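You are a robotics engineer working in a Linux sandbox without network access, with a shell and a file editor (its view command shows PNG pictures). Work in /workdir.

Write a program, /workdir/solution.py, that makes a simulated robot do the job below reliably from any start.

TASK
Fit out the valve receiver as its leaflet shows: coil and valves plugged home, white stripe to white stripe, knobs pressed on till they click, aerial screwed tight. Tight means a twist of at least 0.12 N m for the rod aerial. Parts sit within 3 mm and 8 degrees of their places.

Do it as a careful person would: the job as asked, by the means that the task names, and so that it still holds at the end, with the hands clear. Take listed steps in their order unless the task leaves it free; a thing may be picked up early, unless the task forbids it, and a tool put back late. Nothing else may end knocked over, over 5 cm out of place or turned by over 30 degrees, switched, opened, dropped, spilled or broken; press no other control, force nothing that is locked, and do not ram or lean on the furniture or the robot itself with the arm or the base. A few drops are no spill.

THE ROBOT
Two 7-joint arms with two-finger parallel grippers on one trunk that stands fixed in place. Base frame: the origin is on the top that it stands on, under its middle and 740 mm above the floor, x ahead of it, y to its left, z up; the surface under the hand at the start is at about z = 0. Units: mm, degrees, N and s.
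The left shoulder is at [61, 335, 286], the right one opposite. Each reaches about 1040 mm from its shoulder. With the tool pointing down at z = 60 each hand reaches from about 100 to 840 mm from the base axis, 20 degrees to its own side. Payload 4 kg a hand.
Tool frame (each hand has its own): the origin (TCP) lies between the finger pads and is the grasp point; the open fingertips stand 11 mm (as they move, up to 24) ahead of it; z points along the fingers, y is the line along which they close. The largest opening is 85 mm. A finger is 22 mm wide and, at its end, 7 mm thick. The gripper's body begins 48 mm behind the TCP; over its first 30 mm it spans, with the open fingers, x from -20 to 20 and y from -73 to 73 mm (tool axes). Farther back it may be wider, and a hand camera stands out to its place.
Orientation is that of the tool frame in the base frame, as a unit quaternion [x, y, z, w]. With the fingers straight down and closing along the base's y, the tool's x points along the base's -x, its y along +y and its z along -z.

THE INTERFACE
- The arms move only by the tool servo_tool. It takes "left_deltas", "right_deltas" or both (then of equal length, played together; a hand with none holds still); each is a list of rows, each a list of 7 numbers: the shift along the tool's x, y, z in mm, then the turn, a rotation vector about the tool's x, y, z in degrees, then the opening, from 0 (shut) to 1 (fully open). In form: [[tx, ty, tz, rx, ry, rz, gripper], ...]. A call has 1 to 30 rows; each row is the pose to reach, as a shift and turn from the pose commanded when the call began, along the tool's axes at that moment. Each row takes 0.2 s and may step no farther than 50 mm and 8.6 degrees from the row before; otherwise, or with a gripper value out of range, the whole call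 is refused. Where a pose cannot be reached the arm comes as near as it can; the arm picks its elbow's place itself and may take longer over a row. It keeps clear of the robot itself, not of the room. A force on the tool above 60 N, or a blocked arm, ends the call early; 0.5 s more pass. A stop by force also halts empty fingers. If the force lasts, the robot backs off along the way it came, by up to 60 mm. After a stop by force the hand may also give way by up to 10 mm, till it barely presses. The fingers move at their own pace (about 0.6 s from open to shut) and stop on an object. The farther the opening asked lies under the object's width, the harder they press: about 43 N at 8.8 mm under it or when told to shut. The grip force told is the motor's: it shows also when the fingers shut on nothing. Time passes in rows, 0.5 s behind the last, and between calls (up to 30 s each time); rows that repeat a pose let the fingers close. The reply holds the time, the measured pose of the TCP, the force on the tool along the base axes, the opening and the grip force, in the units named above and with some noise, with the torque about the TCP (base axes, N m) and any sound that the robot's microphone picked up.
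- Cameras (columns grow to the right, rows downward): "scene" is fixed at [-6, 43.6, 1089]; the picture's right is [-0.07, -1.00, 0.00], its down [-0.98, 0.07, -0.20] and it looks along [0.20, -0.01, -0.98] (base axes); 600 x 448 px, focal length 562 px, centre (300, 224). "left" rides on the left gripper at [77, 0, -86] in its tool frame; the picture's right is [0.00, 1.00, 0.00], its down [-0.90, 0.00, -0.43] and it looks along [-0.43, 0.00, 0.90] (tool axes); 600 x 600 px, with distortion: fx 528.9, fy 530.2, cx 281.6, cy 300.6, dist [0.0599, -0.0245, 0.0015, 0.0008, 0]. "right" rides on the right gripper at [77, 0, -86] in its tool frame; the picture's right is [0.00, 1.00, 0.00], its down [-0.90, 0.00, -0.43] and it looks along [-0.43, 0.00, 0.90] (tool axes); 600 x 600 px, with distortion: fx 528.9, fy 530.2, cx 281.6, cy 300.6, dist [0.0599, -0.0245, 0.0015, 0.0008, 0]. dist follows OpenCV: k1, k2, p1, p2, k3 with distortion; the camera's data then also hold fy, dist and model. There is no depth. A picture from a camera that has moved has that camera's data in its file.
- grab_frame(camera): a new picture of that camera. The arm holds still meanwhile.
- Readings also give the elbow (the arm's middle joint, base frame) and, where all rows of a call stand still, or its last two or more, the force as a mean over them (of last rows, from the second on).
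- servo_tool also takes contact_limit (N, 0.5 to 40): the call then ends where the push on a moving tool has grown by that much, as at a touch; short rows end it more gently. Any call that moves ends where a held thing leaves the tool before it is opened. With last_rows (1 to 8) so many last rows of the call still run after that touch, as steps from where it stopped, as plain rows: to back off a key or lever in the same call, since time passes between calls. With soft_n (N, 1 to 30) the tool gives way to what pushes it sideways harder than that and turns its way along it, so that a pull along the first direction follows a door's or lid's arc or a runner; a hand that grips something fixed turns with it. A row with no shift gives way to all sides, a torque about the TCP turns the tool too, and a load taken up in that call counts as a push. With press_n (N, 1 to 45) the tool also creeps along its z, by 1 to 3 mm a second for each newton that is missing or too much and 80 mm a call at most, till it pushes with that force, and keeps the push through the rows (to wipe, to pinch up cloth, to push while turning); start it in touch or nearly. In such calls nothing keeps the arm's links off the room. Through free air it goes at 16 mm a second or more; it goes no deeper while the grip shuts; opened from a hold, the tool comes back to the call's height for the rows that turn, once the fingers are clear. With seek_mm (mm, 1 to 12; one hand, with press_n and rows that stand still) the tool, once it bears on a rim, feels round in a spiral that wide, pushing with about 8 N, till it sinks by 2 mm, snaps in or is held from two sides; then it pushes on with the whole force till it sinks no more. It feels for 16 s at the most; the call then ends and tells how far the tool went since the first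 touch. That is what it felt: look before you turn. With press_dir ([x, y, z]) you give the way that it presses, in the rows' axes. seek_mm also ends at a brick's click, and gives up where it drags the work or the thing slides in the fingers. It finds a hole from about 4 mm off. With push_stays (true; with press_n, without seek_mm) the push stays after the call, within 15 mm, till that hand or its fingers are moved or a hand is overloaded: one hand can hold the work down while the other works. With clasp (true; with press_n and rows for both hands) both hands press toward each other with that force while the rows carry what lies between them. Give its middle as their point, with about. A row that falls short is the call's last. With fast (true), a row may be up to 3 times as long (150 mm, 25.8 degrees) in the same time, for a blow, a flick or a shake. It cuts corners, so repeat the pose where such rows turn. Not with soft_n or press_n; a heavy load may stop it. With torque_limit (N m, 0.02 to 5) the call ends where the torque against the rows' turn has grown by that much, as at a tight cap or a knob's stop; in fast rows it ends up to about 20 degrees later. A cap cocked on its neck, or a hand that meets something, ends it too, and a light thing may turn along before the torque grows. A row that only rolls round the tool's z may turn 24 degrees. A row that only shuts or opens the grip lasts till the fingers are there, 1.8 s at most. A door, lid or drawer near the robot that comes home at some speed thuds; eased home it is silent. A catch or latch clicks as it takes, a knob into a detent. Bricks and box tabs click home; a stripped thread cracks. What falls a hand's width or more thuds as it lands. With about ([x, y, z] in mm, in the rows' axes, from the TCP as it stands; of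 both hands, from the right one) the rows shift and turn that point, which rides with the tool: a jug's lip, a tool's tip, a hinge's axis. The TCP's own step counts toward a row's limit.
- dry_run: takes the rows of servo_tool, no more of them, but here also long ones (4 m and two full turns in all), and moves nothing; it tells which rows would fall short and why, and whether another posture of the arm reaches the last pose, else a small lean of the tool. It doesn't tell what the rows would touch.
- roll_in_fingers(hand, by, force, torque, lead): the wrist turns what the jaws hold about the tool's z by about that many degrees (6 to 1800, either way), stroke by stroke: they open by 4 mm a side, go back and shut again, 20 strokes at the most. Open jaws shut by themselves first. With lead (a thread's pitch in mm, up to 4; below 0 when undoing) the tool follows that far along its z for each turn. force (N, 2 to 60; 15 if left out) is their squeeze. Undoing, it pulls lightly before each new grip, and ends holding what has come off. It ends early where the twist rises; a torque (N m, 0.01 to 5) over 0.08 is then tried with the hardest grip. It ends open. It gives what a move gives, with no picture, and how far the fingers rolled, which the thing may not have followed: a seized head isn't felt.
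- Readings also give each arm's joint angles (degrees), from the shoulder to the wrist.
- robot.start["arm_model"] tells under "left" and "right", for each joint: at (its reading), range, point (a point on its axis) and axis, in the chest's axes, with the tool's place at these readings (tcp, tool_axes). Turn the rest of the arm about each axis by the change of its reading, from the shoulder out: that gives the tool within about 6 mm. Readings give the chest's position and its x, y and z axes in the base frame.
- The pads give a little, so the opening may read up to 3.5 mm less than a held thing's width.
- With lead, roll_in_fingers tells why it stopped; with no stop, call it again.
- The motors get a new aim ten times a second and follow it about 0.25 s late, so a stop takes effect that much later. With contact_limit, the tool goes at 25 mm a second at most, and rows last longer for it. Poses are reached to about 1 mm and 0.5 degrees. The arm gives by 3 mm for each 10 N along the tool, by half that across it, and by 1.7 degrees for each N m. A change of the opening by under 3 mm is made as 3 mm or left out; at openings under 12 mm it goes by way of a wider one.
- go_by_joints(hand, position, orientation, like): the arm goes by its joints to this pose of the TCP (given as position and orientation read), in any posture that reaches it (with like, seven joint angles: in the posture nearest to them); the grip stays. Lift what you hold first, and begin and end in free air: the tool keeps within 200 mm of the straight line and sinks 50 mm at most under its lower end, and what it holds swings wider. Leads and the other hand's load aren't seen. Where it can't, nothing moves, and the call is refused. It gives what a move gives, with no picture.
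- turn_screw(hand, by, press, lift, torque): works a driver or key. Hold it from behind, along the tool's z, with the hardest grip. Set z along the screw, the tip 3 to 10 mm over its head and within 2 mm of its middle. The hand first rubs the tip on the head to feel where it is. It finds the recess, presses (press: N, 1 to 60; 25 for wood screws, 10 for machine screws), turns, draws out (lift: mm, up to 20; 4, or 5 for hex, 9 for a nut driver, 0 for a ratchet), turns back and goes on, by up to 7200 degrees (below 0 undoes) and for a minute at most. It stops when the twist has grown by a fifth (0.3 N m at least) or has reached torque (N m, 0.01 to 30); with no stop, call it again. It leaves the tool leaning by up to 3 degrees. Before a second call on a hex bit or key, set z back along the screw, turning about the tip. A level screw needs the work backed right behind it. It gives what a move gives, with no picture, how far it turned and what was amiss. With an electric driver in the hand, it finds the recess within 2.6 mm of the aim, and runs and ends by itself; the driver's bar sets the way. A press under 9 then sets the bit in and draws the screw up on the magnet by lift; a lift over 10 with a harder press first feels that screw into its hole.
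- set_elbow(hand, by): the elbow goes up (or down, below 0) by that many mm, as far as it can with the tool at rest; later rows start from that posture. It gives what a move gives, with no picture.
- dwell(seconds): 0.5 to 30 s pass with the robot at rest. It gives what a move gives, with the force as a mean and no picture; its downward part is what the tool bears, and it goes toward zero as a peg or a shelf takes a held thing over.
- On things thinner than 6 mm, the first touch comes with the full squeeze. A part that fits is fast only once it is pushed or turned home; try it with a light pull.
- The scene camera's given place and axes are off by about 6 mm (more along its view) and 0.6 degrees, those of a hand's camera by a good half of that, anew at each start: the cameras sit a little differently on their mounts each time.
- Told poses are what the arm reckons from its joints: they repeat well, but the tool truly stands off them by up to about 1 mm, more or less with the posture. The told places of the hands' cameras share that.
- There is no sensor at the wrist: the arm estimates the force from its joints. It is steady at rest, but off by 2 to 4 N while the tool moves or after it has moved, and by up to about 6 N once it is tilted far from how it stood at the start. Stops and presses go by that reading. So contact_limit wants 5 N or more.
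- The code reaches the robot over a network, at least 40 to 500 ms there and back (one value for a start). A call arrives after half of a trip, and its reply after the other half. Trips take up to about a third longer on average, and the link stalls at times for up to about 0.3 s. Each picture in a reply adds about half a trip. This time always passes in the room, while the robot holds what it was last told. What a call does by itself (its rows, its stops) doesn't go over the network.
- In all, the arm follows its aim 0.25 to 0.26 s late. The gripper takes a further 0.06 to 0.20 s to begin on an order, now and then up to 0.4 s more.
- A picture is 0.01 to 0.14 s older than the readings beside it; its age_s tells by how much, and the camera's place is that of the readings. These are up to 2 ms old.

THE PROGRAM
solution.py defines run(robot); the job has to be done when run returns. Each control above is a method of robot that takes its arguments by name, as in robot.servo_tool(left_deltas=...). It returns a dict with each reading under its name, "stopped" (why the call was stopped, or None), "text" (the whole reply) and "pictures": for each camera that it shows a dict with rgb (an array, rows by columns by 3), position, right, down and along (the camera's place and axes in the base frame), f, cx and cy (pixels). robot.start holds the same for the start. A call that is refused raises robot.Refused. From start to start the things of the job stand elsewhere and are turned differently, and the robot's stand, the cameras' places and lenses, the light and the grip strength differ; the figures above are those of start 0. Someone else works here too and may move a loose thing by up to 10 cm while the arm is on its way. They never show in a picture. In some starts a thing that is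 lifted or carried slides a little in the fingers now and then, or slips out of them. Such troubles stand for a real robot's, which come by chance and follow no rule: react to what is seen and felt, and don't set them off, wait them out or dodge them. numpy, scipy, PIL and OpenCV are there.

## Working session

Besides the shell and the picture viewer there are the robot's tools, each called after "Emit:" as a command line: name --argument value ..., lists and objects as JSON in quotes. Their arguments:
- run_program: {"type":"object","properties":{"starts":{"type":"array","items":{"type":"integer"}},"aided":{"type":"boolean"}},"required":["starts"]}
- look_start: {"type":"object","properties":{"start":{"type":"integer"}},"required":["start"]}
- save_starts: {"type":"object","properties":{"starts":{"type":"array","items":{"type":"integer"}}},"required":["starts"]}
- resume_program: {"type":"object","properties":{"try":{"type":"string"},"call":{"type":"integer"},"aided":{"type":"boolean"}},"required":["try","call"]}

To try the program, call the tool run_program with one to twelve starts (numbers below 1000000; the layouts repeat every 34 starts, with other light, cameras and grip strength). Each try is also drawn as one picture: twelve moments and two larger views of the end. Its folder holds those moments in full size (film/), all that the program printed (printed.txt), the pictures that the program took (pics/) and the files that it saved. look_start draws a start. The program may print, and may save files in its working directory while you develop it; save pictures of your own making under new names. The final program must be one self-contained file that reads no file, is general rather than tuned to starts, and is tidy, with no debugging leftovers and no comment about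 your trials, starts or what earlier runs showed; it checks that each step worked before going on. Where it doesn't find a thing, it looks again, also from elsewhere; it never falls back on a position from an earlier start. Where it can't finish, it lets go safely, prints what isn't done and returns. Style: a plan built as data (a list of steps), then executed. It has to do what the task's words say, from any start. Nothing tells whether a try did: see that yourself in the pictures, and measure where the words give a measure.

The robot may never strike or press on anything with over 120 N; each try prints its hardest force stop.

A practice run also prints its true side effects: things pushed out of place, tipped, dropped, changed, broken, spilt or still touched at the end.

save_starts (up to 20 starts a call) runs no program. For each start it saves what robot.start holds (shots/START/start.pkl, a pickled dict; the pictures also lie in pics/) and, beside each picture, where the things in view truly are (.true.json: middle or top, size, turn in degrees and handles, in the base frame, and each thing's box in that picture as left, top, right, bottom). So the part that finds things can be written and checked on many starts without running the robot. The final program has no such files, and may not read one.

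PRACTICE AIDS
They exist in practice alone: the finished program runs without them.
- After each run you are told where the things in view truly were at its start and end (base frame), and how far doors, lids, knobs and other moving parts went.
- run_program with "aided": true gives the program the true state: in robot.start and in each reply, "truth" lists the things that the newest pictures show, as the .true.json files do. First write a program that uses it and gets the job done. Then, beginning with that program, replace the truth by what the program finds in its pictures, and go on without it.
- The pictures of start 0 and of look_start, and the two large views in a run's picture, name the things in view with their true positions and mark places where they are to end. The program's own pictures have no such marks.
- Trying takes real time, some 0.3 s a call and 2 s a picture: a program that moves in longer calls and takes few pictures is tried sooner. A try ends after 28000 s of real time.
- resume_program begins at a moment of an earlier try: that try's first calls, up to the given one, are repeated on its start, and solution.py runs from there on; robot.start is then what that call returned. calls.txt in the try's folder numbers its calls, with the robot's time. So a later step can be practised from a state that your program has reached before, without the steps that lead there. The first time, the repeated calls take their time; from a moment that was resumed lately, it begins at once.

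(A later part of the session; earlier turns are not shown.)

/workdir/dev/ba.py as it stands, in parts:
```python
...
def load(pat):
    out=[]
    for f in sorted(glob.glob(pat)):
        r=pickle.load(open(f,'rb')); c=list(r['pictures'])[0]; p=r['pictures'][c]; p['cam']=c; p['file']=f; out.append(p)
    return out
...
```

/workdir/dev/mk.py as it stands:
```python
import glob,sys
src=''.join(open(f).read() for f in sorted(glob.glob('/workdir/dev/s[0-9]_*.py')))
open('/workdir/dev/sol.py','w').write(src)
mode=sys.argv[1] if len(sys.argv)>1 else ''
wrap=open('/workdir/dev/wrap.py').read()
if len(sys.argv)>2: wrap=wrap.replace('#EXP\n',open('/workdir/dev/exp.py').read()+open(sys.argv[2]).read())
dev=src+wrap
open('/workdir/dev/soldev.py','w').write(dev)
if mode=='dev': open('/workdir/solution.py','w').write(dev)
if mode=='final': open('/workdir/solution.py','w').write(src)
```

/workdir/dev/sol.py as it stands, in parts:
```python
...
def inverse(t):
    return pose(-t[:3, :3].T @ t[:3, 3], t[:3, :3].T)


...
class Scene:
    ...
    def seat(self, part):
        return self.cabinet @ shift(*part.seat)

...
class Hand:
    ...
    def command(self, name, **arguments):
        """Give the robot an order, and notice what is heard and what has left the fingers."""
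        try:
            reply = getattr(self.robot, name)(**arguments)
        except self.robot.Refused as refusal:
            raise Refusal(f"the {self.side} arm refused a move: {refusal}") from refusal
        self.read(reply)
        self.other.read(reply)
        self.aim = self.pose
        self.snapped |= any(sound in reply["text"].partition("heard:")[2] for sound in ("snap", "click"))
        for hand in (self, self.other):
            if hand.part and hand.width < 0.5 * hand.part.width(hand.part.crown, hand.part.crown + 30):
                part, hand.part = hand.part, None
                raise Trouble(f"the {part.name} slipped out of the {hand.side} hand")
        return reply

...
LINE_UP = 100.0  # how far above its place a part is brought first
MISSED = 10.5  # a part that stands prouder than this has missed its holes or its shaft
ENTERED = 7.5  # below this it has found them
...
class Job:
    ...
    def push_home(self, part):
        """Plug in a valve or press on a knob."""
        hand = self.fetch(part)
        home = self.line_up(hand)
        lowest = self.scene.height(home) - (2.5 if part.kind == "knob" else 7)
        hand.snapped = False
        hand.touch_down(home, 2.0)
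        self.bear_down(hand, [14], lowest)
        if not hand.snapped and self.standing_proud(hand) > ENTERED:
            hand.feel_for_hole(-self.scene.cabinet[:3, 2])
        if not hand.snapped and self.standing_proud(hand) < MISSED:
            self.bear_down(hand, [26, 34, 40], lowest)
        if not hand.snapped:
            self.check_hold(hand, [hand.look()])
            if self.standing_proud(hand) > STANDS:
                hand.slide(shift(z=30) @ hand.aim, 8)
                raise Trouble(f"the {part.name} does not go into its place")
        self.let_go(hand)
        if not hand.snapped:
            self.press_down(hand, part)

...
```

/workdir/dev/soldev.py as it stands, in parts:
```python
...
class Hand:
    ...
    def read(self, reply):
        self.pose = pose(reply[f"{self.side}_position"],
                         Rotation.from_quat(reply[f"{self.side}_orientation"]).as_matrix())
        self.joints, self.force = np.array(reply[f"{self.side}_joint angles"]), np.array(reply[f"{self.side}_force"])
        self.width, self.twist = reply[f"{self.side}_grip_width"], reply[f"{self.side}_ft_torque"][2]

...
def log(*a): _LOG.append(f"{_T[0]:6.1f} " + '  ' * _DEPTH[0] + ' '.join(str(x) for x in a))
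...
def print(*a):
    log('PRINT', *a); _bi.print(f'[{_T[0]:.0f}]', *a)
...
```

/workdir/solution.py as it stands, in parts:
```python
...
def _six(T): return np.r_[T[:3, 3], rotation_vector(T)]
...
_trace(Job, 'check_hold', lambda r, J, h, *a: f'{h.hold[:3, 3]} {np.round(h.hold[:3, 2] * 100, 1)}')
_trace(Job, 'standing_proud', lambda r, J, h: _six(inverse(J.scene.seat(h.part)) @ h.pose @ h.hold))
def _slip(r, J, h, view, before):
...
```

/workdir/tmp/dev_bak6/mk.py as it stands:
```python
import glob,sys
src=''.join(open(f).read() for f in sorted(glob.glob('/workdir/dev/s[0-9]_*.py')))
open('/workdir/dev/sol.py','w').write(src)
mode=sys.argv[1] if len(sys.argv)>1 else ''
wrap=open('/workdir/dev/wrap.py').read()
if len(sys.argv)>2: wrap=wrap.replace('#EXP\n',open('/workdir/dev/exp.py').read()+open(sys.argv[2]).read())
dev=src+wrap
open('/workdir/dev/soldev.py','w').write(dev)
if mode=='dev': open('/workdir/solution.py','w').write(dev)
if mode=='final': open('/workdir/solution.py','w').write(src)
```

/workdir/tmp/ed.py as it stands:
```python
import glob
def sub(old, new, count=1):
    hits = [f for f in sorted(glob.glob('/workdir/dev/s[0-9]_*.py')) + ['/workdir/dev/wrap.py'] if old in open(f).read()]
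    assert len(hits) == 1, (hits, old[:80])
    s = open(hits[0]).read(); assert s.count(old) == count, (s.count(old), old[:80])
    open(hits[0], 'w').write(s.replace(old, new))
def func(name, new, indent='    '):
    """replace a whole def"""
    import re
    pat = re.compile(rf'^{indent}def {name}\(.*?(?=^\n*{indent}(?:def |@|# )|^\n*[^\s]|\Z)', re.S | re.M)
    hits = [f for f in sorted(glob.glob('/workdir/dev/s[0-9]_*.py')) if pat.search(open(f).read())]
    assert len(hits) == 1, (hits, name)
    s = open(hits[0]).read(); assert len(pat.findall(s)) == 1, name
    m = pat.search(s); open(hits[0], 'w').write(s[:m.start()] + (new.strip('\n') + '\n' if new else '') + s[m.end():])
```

View /workdir/runs/032_start22/film.png

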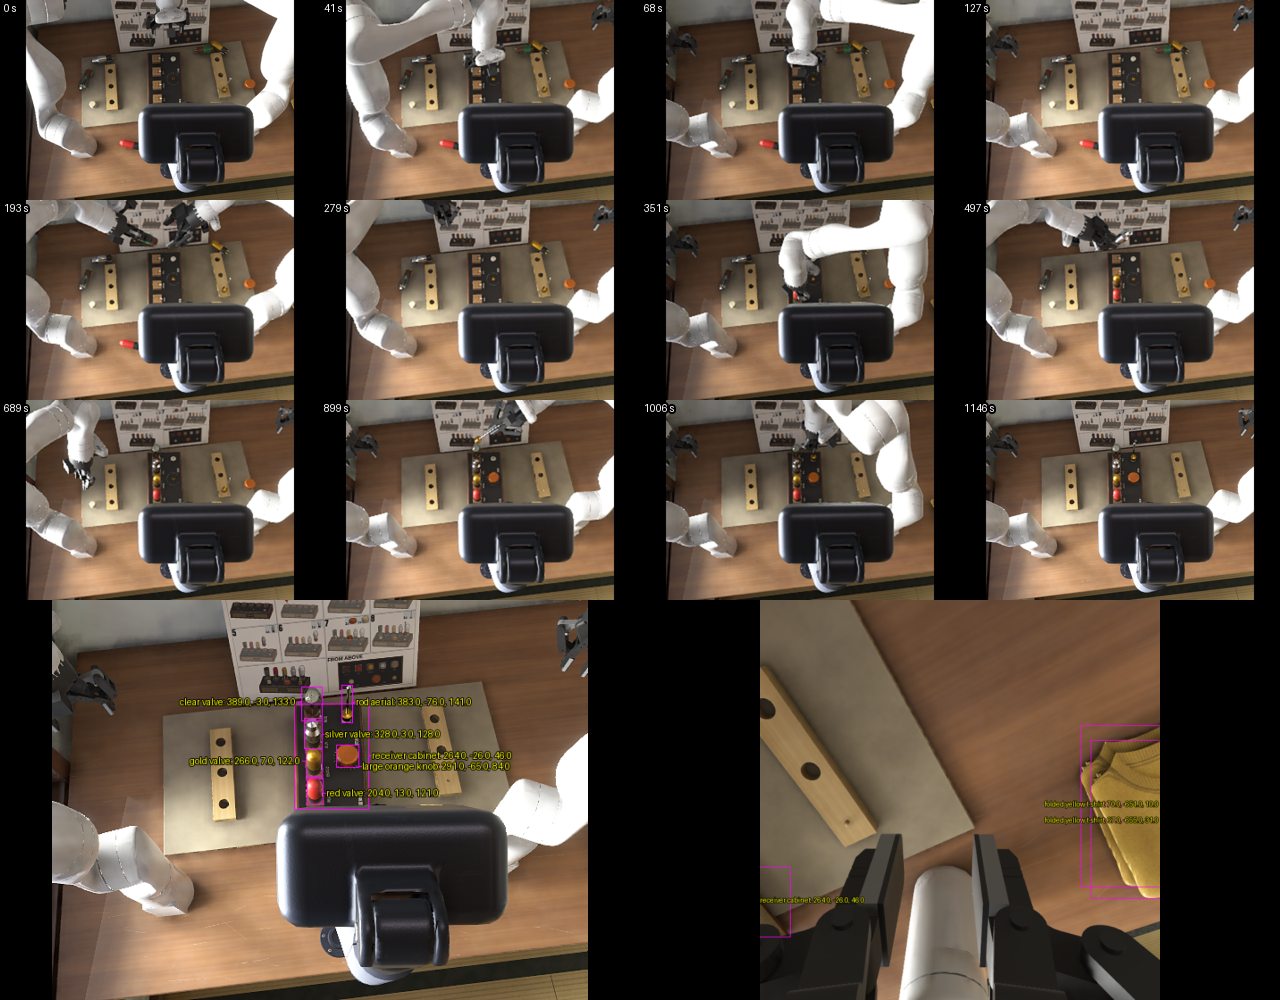

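```bash
cd /workdir && for s in 22 28; do grep -h -B1 -A1 REFUSED runs/032_start$s/log.txt | sed -E 's/ +/ /g' | cut -c1-230; done
```

```text
 263.4 check_hold left [-11.1 0. 9.8] [97.3 -0.7 23.2]
 263.4 REFUSED go_by_joints it found no way there; nothing moved
 263.4 #116 dry every row is in reach
 263.4 REFUSED go_by_joints it found no way there; nothing moved
 263.4 #118 dry every row is in reach
 266.0 #119 go_by l [ 34.4 114.5 247.2] J [ 102 2 2 118 2 73 -172] F [-2.4 -1.3 -1.5] w 29.6 38.0 tz -0.14 
 266.0 REFUSED go_by_joints it found no way there; nothing moved
 266.0 #121 dry every row is in reach
 267.0 #122 go_by l [ 34.3 114.6 247.2] J [ 102 2 2 118 2 73 -172] F [-2.5 -1.3 -1.5] w 29.6 38.1 tz -0.14 
 267.0 REFUSED go_by_joints it found no way there; nothing moved
 267.0 #124 dry every row is in reach
 267.0 REFUSED go_by_joints it found no way there; nothing moved
 267.0 #126 dry every row is in reach
 268.9 #127 go_by l [ 34.1 115. 307.6] J [ 101 -2 1 110 2 85 -171] F [-2.1 0.8 -2.1] w 29.6 37.8 tz -0.08 
 268.9 REFUSED go_by_joints it found no way there; nothing moved
 268.9 #129 dry every row is in reach
 268.9 REFUSED go_by_joints it found no way there; nothing moved
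 268.9 #131 dry every row is in reach
 229.0 #82 go_by r [ 349.9 -405.2 330.1] J [ -2 -1 12 104 0 78 0] F [ 2.2 2.1 -0.3] w 85.2 0.0 tz 0.06 
 229.0 REFUSED go_by_joints it found no way there; nothing moved
 229.0 #84 dry every row is in reach
--
 275.8 #101 go_by r [ 349.6 -405.5 330.2] J [ -3 -1 11 104 0 78 0] F [ 1.1 1.2 -0.9] w 85.2 0.0 tz 0.1 
 275.8 REFUSED go_by_joints it found no way there; nothing moved
 275.8 #103 dry every row is in reach
--
 322.8 #120 go_by r [ 349.5 -405.8 329.9] J [ -4 -2 10 104 0 78 0] F [-1.2 1.3 -0.3] w 85.2 0.0 tz 0.03 
 322.8 REFUSED go_by_joints it found no way there; nothing moved
 322.8 #122 dry every row is in reach
```

```bash
cd /workdir && tmp/L 032 32 455 660 150 | grep -v "pic\|go_by\|dry" | cut -c1-150 | sed -E 's/J \[[^]]*\] //' | head -70; echo; tmp/L 032 15 580 700 150 | grep -v "pic\|go_by\|dry" | sed -E 's/J \[[^]]*\] //' | head -60
```

```text
 455.5 #194 servo l [293.2 -19.8 189.] F [-1.6 -3.3 1.] w 30.0 46.2 tz 0.08 
 455.5 check_slip left 1.1 0.65 0.61
 455.5 confirm_cabinet 0.82 [315.7 -44.3 89.5 -0. 0.1 42.9]
 457.4 #196 servo l [293.2 -20.1 173.3] F [-1. -2.3 0.7] w 30.0 47.2 tz 0.11 
 460.5 #197 servo l [293.2 -19.4 159.8] F [-2.1 -0.6 1.1] w 30.0 46.4 tz 0.07 {'cl': 6.0} STOP
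 461.6 #198 servo l [293.2 -19.6 159.8] F [-2.5 -1.9 0.] w 30.0 46.9 tz 0.1 {'cl': 6.0} STOP
 463.3 #199 servo l [293.2 -19.5 159.8] F [-3.7 -0.4 8.8] w 30.0 46.6 tz 0.2 
 464.9 #200 servo l [293.3 -19.8 159.8] F [-3.7 1. 11.4] w 30.0 46.2 tz 0.33 
 466.1 #201 servo l [293.1 -19.5 159.7] F [-3.7 0.4 12.7] w 30.0 46.8 tz 0.34 
 466.1 confirm_cabinet 0.81 [316. -44.1 89.5 -0. 0.2 42.8]
 468.2 #203 servo l [292.9 -19.1 159.7] F [-2.6 -1.5 1.3] w 30.0 46.5 tz 0.12 
 468.2 ease_off left fingertip height 46.8
 468.2 standing_proud left [-0.1 0.7 10.4 -0.3 -0. 0.3]
 485.5 #204 servo l [289.7 -16.7 158.9] F [-4. -0.3 10.6] w 30.0 47.3 tz 0.15 {'press_n': 14, 'seek_mm': 4} the left tool w
 485.5 standing_proud left [-1.1 4.8 9.5 -0.1 0.3 0.]
 487.2 #205 servo l [289.4 -16.7 158.7] F [-4.8 0.9 17.6] w 30.0 47.0 tz 0.37 
 488.6 #206 servo l [289.3 -16.9 158.6] F [-3.8 1.9 21.3] w 30.0 47.2 tz 0.31 
 490.1 #207 servo l [289.3 -16.8 158.6] F [-4.4 1.5 23.1] w 30.0 46.7 tz 0.3 
 491.4 #208 servo l [289.2 -16.8 158.5] F [-3.7 1.5 24.7] w 30.0 47.1 tz 0.31 
 491.4 confirm_cabinet 0.80 [313.2 -42.8 89.6 -1.5 -1.4 42.8]
 493.6 #210 servo l [285.8 -15.9 158.2] F [0.6 -1.2 22.2] w 30.0 46.5 tz 0.28 
 495.3 #211 servo l [285.7 -16.1 158.1] F [-0.5 0.3 29.1] w 30.0 47.0 tz 0.27 
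 496.5 #212 servo l [285.5 -16. 158.1] F [-1.6 1.7 33.4] w 30.0 46.6 tz 0.38 
 496.5 confirm_cabinet 0.81 [313.1 -43.1 89.6 -1.5 -1.4 42.8]
 498.6 #214 servo l [285.5 -16. 158.] F [-2. 2.6 37.6] w 30.0 46.6 tz 0.37 
 498.6 confirm_cabinet 0.82 [313.1 -43.2 89.6 -1.6 -1.4 42.7]
 501.0 #216 servo l [285. -15.7 158.1] F [2.2 -3.4 8.2] w 30.0 46.8 tz 0.26 
 501.0 ease_off left fingertip height 46.4
 501.0 check_hold left [-2.2 0.2 58.6] [5. 0.1 -99.9]
 501.0 standing_proud left [-0.6 1.6 11.2 -3. -0.2 0.3]
 503.5 #218 servo l [283.2 -12.8 183.4] F [-0.9 -1.1 -0.4] w 30.0 47.2 tz -0.03 
 503.5 TROUBLE the gold valve does not go into its place
 503.5 PRINT Trouble: the gold valve does not go into its place.
 503.5 > recover 
 505.4 #219 servo l [283.2 -11.9 290.8] F [-1.3 -1.2 -2.2] w 30.0 46.6 tz -0.03 
 505.4 > push_home gold valve
 505.4 > line_up left
 505.4 > inspect left
 546.5 stripe 263.0
 546.5 inspect left [-1.8 -0. 62.4] [4.9 -0.1 -99.9]
 555.9 TROUBLE the gold valve has shifted in the left hand
 555.9 PRINT Trouble: the gold valve has shifted in the left hand.
 555.9 > recover 
 558.0 #234 servo l [285.9 -17.1 294.8] F [-0.8 -3. -1.4] w 29.7 46.8 tz 0.14 
 558.0 > push_home gold valve
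 558.0 > line_up left
 558.0 > inspect left
 599.8 stripe 271.0
 599.8 inspect left [-2.7 -0.1 67.2] [5.5 0.2 -99.8]
 609.2 check_slip left 1.9 0.53 0.61
 609.2 confirm_cabinet 0.80 [315.4 -44.4 89.4 -0.1 0.1 42.9]
 611.4 #250 servo l [294.3 -20.7 196.3] F [-0.3 -4. -0.5] w 29.7 46.0 tz -0.02 
 611.4 check_slip left 2.2 0.68 0.61
 611.4 confirm_cabinet 0.74 [315.6 -44.4 89.6 -0.1 0.1 42.8]
 613.2 #252 servo l [294.2 -20.5 180.6] F [0.1 -3.5 0.7] w 29.7 46.2 tz 0.16 
 615.9 #253 servo l [293.9 -20.6 170.4] F [-1.2 -2.5 2.6] w 29.7 46.7 tz 0.09 {'cl': 6.0} STOP
 617.7 #254 servo l [294. -20.8 166.1] F [-0.4 -3.4 1.6] w 29.7 46.7 tz -0.03 {'cl': 6.0} STOP
 619.3 #255 servo l [294. -20.8 166.] F [-0.6 -3.5 1.1] w 29.7 47.1 tz -0.07 {'cl': 6.0} STOP
 621.0 #256 servo l [294.1 -21. 165.8] F [-1.5 -1.9 9.1] w 29.7 46.2 tz -0.06 
 622.2 #257 servo l [294.1 -20.9 165.2] F [-1.9 -1.4 10.3] w 29.7 46.9 tz -0.02 
 623.5 #258 servo l [294.2 -20.9 165.] F [-2. -1.2 11.] w 29.7 47.4 tz -0.01 
 624.7 #259 servo l [294.1 -21.1 164.5] F [-2.4 -0.7 12.9] w 29.7 46.8 tz 0.02 
 624.7 confirm_cabinet 0.79 [315.9 -44.5 89.4 -0. 0.1 42.8]
 626.7 #261 servo l [294.1 -21. 164.6] F [-1.1 -2.4 3.8] w 29.7 46.2 tz 0.04 
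 626.7 ease_off left fingertip height 51.9
 626.7 standing_proud left [0. 0.2 7.9 0. -0.2 -0.1]
 643.9 #262 servo l [293.3 -23.1 164.4] F [4.4 5. 5.1] w 29.7 46.7 tz -0.43 {'press_n': 14, 'seek_mm': 4} the left tool went
 643.9 standing_proud left [-0.7 -0.9 7.8 -0.1 -1.4 1.3]
 645.6 #263 servo l [292.8 -23.2 164.2] F [2.2 6.2 13.6] w 29.7 47.2 tz -0.34 
 647.2 #264 servo l [292.3 -22.7 163.9] F [1.1 5.8 19.1] w 30.0 47.0 tz -0.27 

 582.1 check_slip right 1.2 0.62 0.58
 582.1 confirm_cabinet 0.86 [282.7 -86.5 83.6 0.1 -1.5 -11.5]
 583.6 #262 servo r [346.7 -68.4 177.5] F [0.1 0.5 0.1] w 34.8 40.8 tz 0.02 
 583.6 check_slip right 1.0 0.59 0.58
 583.6 confirm_cabinet 0.84 [282.6 -86.5 83.6 0.2 -1.5 -11.5]
 584.9 #264 servo r [347.4 -67.7 161.8] F [0.3 -0.2 -0.8] w 34.8 40.9 tz 0.05 
 587.2 #265 servo r [348.1 -67.4 152.6] F [-0.8 -2.2 0.5] w 34.8 41.2 tz -0.17 {'cl': 6.0} STOP
 588.6 #266 servo r [347.9 -67.7 152.5] F [-1.2 -3.2 3.4] w 34.8 40.8 tz -0.25 {'cl': 6.0} STOP
 590.0 #267 servo r [348.1 -67.6 151.] F [-1.8 -3.5 7.4] w 34.8 40.4 tz -0.18 
 591.3 #268 servo r [347.9 -67.7 150.5] F [-0.6 -3. 7.] w 34.8 40.6 tz -0.16 
 592.5 #269 servo r [348.1 -67.9 147.9] F [-1.5 -1.4 6.5] w 34.8 40.9 tz -0.25 
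 593.8 #270 servo r [348.3 -67.9 147.7] F [-3.7 -1.9 11.9] w 34.8 40.6 tz -0.26 
 593.8 confirm_cabinet 0.81 [282.7 -86.2 83.4 0.1 -1.3 -11.4]
 595.0 #272 servo r [347.9 -68.1 147.9] F [-0.6 -1.1 3.9] w 34.8 40.5 tz -0.26 
 595.0 ease_off right fingertip height 40.1
 595.0 standing_proud right [0.3 -0.3 10.7 0.3 -0.3 -0.2]
 611.8 #273 servo r [347.4 -74.6 147.1] F [8.3 -0.4 7.7] w 34.8 40.7 tz -0.62 {'press_n': 14, 'seek_mm': 4} the right tool w
 611.8 standing_proud right [2.2 -6.3 9.9 0.9 -1.6 2.9]
 613.3 #274 servo r [347.5 -74.4 147.] F [5.4 -1.7 16.] w 34.8 40.5 tz -0.67 
 614.7 #275 servo r [347.8 -74.6 146.9] F [2.6 -1. 20.5] w 34.8 40.6 tz -0.64 
 615.9 #276 servo r [347.9 -74.6 146.9] F [1.6 -1.8 25.4] w 34.8 41.1 tz -0.63 
 615.9 confirm_cabinet 0.81 [282.6 -86.4 83.4 0. -1.3 -11.4]
 617.4 #278 servo r [347.9 -74.6 146.9] F [0.1 -3.1 32.] w 34.8 40.6 tz -0.61 
 617.4 confirm_cabinet 0.81 [282.5 -86.4 83.4 0. -1.3 -11.4]
 618.9 #280 servo r [348. -73.6 146.5] F [1.5 -2.3 35.] w 34.8 41.0 tz -0.58 
 620.1 #281 servo r [348. -73.4 146.4] F [0.6 -3.9 38.2] w 34.8 41.2 tz -0.55 
 620.1 confirm_cabinet 0.82 [282.6 -86.3 83.5 0. -1.3 -11.4]
 622.1 #283 servo r [347.5 -74.6 146.4] F [5.1 1.3 9.8] w 34.8 40.5 tz -0.65 
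 622.1 ease_off right fingertip height 38.5
 622.1 check_hold right [-1. 2.3 50.7] [1.6 -3.2 -99.9]
 622.1 standing_proud right [-0.1 -4.8 10.8 4. 0. 3.1]
 624.1 #285 servo r [343.6 -76.9 170.2] F [-0.1 -3. -1.] w 34.8 40.8 tz -0.2 
 624.1 TROUBLE the silver valve does not go into its place
 624.1 PRINT Trouble: the silver valve does not go into its place.
 624.1 > recover 
 625.8 #286 servo r [343.8 -76.9 283.6] F [-1.4 -2.3 -1.6] w 34.8 40.4 tz -0.12 
 625.8 > push_home silver valve
 625.8 > line_up right
 625.8 > inspect right
 652.1 stripe 267.0
 652.1 inspect right [-6.8 2.3 51.8] [9. -3.8 -99.5]
 675.5 check_slip right 0.7 0.60 0.61
 675.5 confirm_cabinet 0.85 [282.5 -87.1 83.5 0.1 -1.5 -11.3]
 677.0 #303 servo r [347.3 -69.5 177.3] F [0. -0.2 0.4] w 34.8 40.6 tz -0.08 
 677.0 check_slip right 0.8 0.58 0.61
 677.0 confirm_cabinet 0.85 [282.5 -87.1 83.4 0.2 -1.5 -11.3]
 678.3 #305 servo r [347.3 -69.1 161.5] F [-1.7 -2.2 -1.9] w 34.8 40.8 tz -0.01 
 680.5 #306 servo r [347.8 -69.1 151.7] F [0.8 -0.8 1.1] w 34.8 40.8 tz -0.1 {'cl': 6.0} STOP
 682.0 #307 servo r [347.8 -69. 150.4] F [-1.4 -1.8 3.2] w 34.8 40.9 tz -0.16 {'cl': 6.0} STOP
 683.4 #308 servo r [348.2 -68.3 149.6] F [-1.5 -2.4 7.] w 34.8 40.2 tz -0.14 
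 684.7 #309 servo r [348.3 -68.1 147.2] F [-2.1 -3. 6.3] w 34.8 40.9 tz -0.16 
 686.0 #310 servo r [348.6 -68.3 146.5] F [-2.7 -2.4 10.7] w 34.8 40.7 tz -0.2 
 687.0 #311 servo r [348.7 -68.3 146.2] F [-2.8 -2.4 11.2] w 34.8 41.2 tz -0.19 
 688.1 #312 servo r [348.4 -68.2 145.6] F [-2.8 -2.3 12.5] w 34.8 41.2 tz -0.19 
 688.1 confirm_cabinet 0.80 [282.5 -86.9 83.3 0.1 -1.4 -11.3]
 689.4 #314 servo r [348.2 -68.5 145.8] F [-1.6 -1. 4.9] w 34.8 40.5 tz -0.23 
 689.4 ease_off right fingertip height 38.0
 689.4 standing_proud right [0.3 0.4 8.7 0.1 -0.1 -0.3]
```

```bash
cd /workdir && cat > tmp/t47.py <<'EOF'
import re,sys,glob,collections
import numpy as np
A=collections.defaultdict(list)
for run in sys.argv[1:]:
  for f in sorted(glob.glob(f'runs/{run}_*/log.txt')):
    for blk in re.split(r'(?=> push_home|> screw_on)',open(f).read())[1:]:
        if 'push_home' not in blk[:12] or 'ease_off' not in blk: continue
        name=blk.split()[2]; ev=[]
        for l in blk.split('\n'):
            if 'standing_proud' in l: v=[float(x) for x in re.findall(r'-?\d+\.?\d*',l.split('[')[1])]; ev.append(f'({v[0]:.0f},{v[1]:.0f},{v[2]})')
            if 'seek_mm' in l: ev.append('SEEK')
            if 'heard:' in l: ev.append('SNAP')
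            if '> press_down' in l: ev.append('PRESS')
            if 'TROUBLE' in l: ev.append('TROUBLE')
        if 'SEEK' in ev or 'TROUBLE' in ev or 'PRESS' in ev: print(f[5:-8],name,*ev)
        elif ev[0][0]=='(': A[name].append(float(ev[0].split(',')[2][:-1]))
for k,v in A.items(): print(k,sorted(v))
EOF
python tmp/t47.py 029 030 032
```

```text
030_start14 orange (0,0,0.8) (0,-0,1.7) (0,-0,1.7) (0,-0,1.7) (0,-0,2.5) PRESS SNAP
030_start18 green (0,0,9.9) (0,0,9.1) SEEK (0,0,7.8) (0,0,7.8) SNAP
030_start18 gold (0,0,10.3) (1,0,10.1) SEEK (0,-1,3.5) (0,-1,3.5) SNAP
030_start19 red (-1,-0,13.8) (-1,-0,13.8) SEEK (0,3,6.0) (0,3,6.0) (-0,0,5.4) PRESS SNAP
030_start19 orange (1,1,0.4) (0,-0,0.6) (0,-0,0.6) (0,-0,0.6) (1,-0,0.8) PRESS SNAP
030_start20 green (0,0,9.5) (-0,0,8.7) SEEK (-1,0,5.9) (-1,0,5.9) SNAP
030_start21 gold (0,1,10.0) (0,1,9.8) SEEK (-0,-0,4.5) (-0,-0,4.5) (-1,1,5.5) PRESS SNAP
030_start21 clear (0,-0,10.1) (1,1,8.9) SEEK (2,2,8.9) (2,2,8.9) SNAP
030_start21 cream (-0,-1,0.5) (0,-1,0.3) (0,-1,0.3) (0,-1,0.3) (-0,-2,-0.0) PRESS SNAP
030_start4 cream (0,-1,0.6) (0,-1,0.3) (0,-1,0.3) (0,-1,0.3) (-0,-1,-0.3) PRESS SNAP
030_start5 green (0,0,9.2) (0,0,8.6) SEEK (-0,-0,5.6) (-0,-0,5.6) SNAP
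030_start8 cream (0,-1,0.7) (-0,-0,0.3) (-0,-0,0.3) (-0,-0,0.3) TROUBLE
030_start8 cream (0,-0,0.6) (0,-0,0.5) (0,-0,0.5) (0,-0,0.5) (0,0,1.5) PRESS SNAP
032_start15 red (0,0,8.9) SEEK (1,-1,9.7) SNAP
032_start15 silver (0,-0,10.7) SEEK (2,-6,9.9) (-0,-5,10.8) TROUBLE
032_start15 silver (0,0,8.7) SEEK (1,1,8.6) SNAP
032_start15 clear (0,1,12.3) SEEK (-2,4,8.1) SNAP
032_start22 cream (0,0,10.4) SEEK (-1,2,-0.4) (-1,3,-0.6) PRESS SNAP
032_start22 orange (-0,1,0.6) (-0,1,0.6) (-1,2,0.3) PRESS SNAP
032_start25 cream (-0,1,-0.0) (-0,1,-0.0) (-1,2,-0.6) PRESS SNAP
032_start26 green (0,0,8.3) SEEK (-0,-0,6.9) SNAP
032_start26 gold (0,-1,11.0) SEEK (-1,1,4.0) SNAP
032_start26 silver (2,1,7.9) SEEK (4,-1,8.1) SNAP
032_start28 green (0,0,7.6) SEEK (0,-1,4.9) SNAP
032_start28 cream (1,-1,0.1) (1,-1,0.1) (0,-2,-0.5) PRESS SNAP
032_start31 green (-0,0,7.9) SEEK (1,2,5.6) SNAP
032_start31 orange (-0,0,1.0) (-0,0,1.0) (0,2,1.6) PRESS SNAP
032_start32 gold (-0,1,10.4) SEEK (-1,5,9.5) (-1,2,11.2) TROUBLE
032_start32 gold (0,0,7.9) SEEK (-1,-1,7.8) SNAP
032_start33 clear (0,-1,8.0) SEEK (1,-4,3.7) (1,0,3.1) PRESS SNAP
032_start33 cream (0,0,0.3) (0,0,0.3) (3,2,-1.6) PRESS SNAP
032_start8 cream (1,-1,-0.5) (1,-1,-0.5) (0,-1,0.0) PRESS SNAP
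silver [2.4, 3.5, 4.1, 4.1, 4.1, 4.2, 4.7, 4.8, 5.0, 5.0, 5.1, 5.2, 5.5, 5.9, 6.0, 6.3, 6.3, 6.7, 7.1, 7.3, 7.3, 9.2, 10.1, 10.2]
green [5.3, 5.7, 6.2, 6.2, 6.4, 6.5, 6.6, 6.8, 7.0, 7.4, 7.8, 7.9, 8.3, 8.5, 8.6, 9.3]
red [2.9, 3.2, 3.8, 4.0, 4.2, 4.4, 4.5, 4.6, 4.7, 4.8, 5.2, 5.5, 5.6, 5.6, 6.1, 6.1, 7.3, 10.1, 10.5, 11.3]
gold [3.9, 4.3, 4.7, 4.9, 5.2, 5.3, 5.5, 5.8, 5.9, 5.9, 6.0, 6.3, 6.6, 6.7, 6.9, 7.1, 7.7, 9.6]
clear [3.4, 4.0, 4.0, 4.1, 4.1, 4.4, 4.4, 4.5, 4.8, 5.3, 5.5, 5.7, 5.9, 6.0, 6.4, 7.1, 7.4, 7.5, 7.9]
cream [-0.8, -0.2, 0.0, 0.4, 0.5, 0.5, 0.6, 0.7, 0.7, 0.7, 0.8, 1.1, 8.9, 9.5]
orange [-0.1, 0.4, 0.4, 0.5, 0.7, 0.7, 0.7, 0.8, 0.9, 0.9, 1.0, 1.0, 1.1, 1.1, 1.1, 1.2, 1.5, 1.7]
```

```bash
cd /workdir && cat > tmp/t48.py <<'EOF'
import sys,pickle,glob,numpy as np
np.set_printoptions(suppress=True,precision=0,linewidth=200)
for f in sorted(glob.glob('runs/0[23]*/rec.pkl')):
    r=pickle.load(open(f,'rb')); prev=r['start']; was=False; seen=set()
    for i,(n,a,q) in enumerate(r['calls']):
        if n=='go_by_joints' and (isinstance(q,str) or was):
            h=a['hand']; key=tuple(np.round(np.r_[prev[h+'_position'],a['position']]/20))
            if key not in seen: print(f[5:-8],i+1,h[0],np.array(prev[h+'_position']),np.array(prev[h+'_joint angles']),'->',np.array(a['position']),np.array(a['like']),q[:22] if isinstance(q,str) else 'ok')
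            seen.add(key); was=isinstance(q,str) or np.abs(np.array(a['like'])-prev[h+'_joint angles']).max()<20
        if not isinstance(q,str) and 'left_elbow' in q: prev=q
EOF
python tmp/t48.py | sed -E 's/ +/ /g; s/\. / /g; s/\.\]/]/g' | tail -50
```

```text
023_start30 113 r [226 168 244] [70 32 -2 74 1 74 -2] -> [253 243 245] [71 44 0 52 0 84 -1] it found no way there;
023_start30 117 r [226 168 244] [70 32 -2 74 1 74 -2] -> [226 168 244] [71 32 0 74 -0 74 -1] ok
023_start30 123 r [226 168 245] [70 32 -2 74 1 74 -2] -> [226 168 304] [71 31 0 66 -0 84 -1] ok
023_start30 124 r [226 168 304] [70 30 -3 66 1 84 -2] -> [253 243 245] [71 44 0 52 0 84 -1] it found no way there;
023_start30 129 r [226 168 304] [70 30 -3 66 1 84 -2] -> [328 216 245] [ 74 45 25 52 -18 86 -164] ok
025_start0 89 r [350 -36 310] [ 17 5 3 119 -55 58 -102] -> [ 353 -173 238] [ 28 8 0 111 -0 61 61] it found no way there;
025_start0 91 r [350 -36 310] [ 17 5 3 119 -55 58 -102] -> [ 353 -173 281] [ 28 6 0 106 -0 69 61] it found no way there;
025_start0 93 r [350 -36 310] [ 17 5 3 119 -55 58 -102] -> [350 -36 310] [ 14 5 0 119 -54 57 -103] ok
025_start0 100 r [350 -36 310] [ 17 5 3 119 -55 58 -102] -> [ 299 -456 330] [-28 -5 0 107 -0 78 0] ok
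027_start4 43 l [416 265 247] [ 11 11 1 106 0 63 34] -> [350 12 276] [ 1 44 0 136 -91 91 -135] it found no way there;
027_start4 51 l [416 265 247] [ 11 11 1 106 0 63 34] -> [261 93 240] [ 6 22 0 121 -45 76 -56] ok
030_start12 252 l [299 211 250] [ 27 -2 -1 119 2 62 88] -> [350 9 284] [ 19 9 0 121 -59 51 -69] it found no way there;
030_start12 260 l [299 211 250] [ 27 -2 -1 119 2 62 88] -> [350 9 310] [ 19 6 0 118 -56 54 -75] it found no way there;
030_start12 262 l [299 211 250] [ 27 -2 -1 119 2 62 88] -> [299 211 309] [ 28 -5 0 111 2 74 88] ok
030_start12 263 l [300 211 310] [ 27 -5 -1 111 2 74 88] -> [350 9 284] [ 19 9 0 121 -59 51 -69] ok
030_start18 454 r [350 -70 345] [ 9 2 1 115 -50 66 -120] -> [ 430 -113 281] [30 17 0 91 0 71 -4] it found no way there;
030_start18 456 r [350 -70 345] [ 9 2 1 115 -50 66 -120] -> [ 430 -113 324] [30 16 0 85 0 78 -4] it found no way there;
030_start18 462 r [350 -70 345] [ 9 2 1 115 -50 66 -120] -> [ 430 -113 384] [30 15 0 75 0 89 -4] it found no way there;
030_start18 464 r [350 -70 345] [ 9 2 1 115 -50 66 -120] -> [350 -70 362] [ 8 1 0 113 -49 68 -123] ok
030_start18 465 r [350 -71 363] [ 9 1 1 113 -49 68 -123] -> [ 430 -113 281] [30 17 0 91 0 71 -4] it found no way there;
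030_start18 467 r [350 -71 363] [ 9 1 1 113 -49 68 -123] -> [ 430 -113 384] [30 15 0 75 0 89 -4] it found no way there;
030_start18 469 r [350 -71 363] [ 9 1 1 113 -49 68 -123] -> [ 400 -100 360] [34 13 0 81 0 85 0] ok
032_start22 115 l [ 34 115 247] [ 119 2 20 119 2 73 -171] -> [ 74 26 242] [ 67 6 10 122 -33 64 -23] it found no way there;
032_start22 119 l [ 34 115 247] [ 119 2 20 119 2 73 -171] -> [ 34 115 247] [ 100 2 0 118 2 73 -172] ok
032_start22 125 l [ 34 115 247] [ 102 2 2 118 2 73 -172] -> [ 79 27 253] [ 58 5 1 120 -32 65 -27] it found no way there;
032_start22 127 l [ 34 115 247] [ 102 2 2 118 2 73 -172] -> [ 34 115 307] [ 100 -2 0 110 2 85 -171] ok
032_start22 128 l [ 34 115 308] [ 101 -2 1 110 2 85 -171] -> [ 67 21 276] [ 58 5 0 117 -33 70 -24] it found no way there;
032_start22 130 l [ 34 115 308] [ 101 -2 1 110 2 85 -171] -> [ 74 23 286] [ 58 3 0 116 -32 71 -27] it found no way there;
032_start22 132 l [ 34 115 308] [ 101 -2 1 110 2 85 -171] -> [188 42 335] [ 67 6 0 96 1 85 -86] ok
032_start28 83 l [350 34 310] [ 18 5 4 119 -55 57 -118] -> [405 138 237] [ 28 16 0 102 -1 62 -23] it found no way there;
032_start28 85 l [350 34 310] [ 18 5 4 119 -55 57 -118] -> [405 138 281] [ 28 13 0 96 -1 70 -23] ok
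032_start28 102 l [350 35 310] [ 19 5 4 119 -55 57 -117] -> [405 138 237] [ 29 16 0 102 -1 62 -23] it found no way there;
032_start28 104 l [350 35 310] [ 19 5 4 119 -55 57 -117] -> [405 138 281] [ 29 13 0 96 -1 70 -23] ok
```

```bash
cd /workdir/tmp && cat > e61.py <<'EOF'
from ed import *
func('standing_proud','''
    def standing_proud(self, hand, askew=0.0):
        """How high the held part is over its place; a share of how far it is beside the place may count as well."""
        x, y, z = (inverse(self.scene.seat(hand.part)) @ hand.pose @ hand.hold)[:3, 3]
        return z + askew * math.hypot(x, y)
''')
sub("if not hand.snapped and self.standing_proud(hand) < MISSED:","if not hand.snapped and self.standing_proud(hand, askew=0.5) < MISSED:")
sub("MISSED = 10.5 ","MISSED = 11.0 ")
sub("lambda r, J, h: _six(inverse(J.scene.seat","lambda r, J, h, *a: _six(inverse(J.scene.seat")
sub('''        for hand in (self, self.other):
            if hand.part and''','''        if "leant on" in reply["text"]:
            print(f"The {self.side} arm has touched something.")
        for hand in (self, self.other):
            if hand.part and''')
EOF
python e61.py && cd .. && python dev/mk.py dev && python -c "import ast;ast.parse(open('solution.py').read())" && grep -h leant runs/030_start8/log.txt | head -2 | cut -c100-300; awk 'length>120' dev/sol.py
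```

```text
48.5 0.1 tz 0.0  the left upper arm leant on something, up to 46 N hardest press of base, trunk or arm so far: 43 N stops so far: 1 stopped in row 1 (left hand): the arm was blocked (upper arm on somet
w 48.5 0.0 tz -0.09  the left upper arm leant on something, up to 20 N hardest press of base, trunk or arm so far: 43 N stops so far: 1
        """The joint angles for the goal that lie next to the given ones, or None; the elbow may be kept from swivelling."""
        joints[6] = rotation_vector(inverse(self.forward(joints)[0]) @ goal)[2] * np.sign(self.axes[6] @ self.tool[:3, 2])
```

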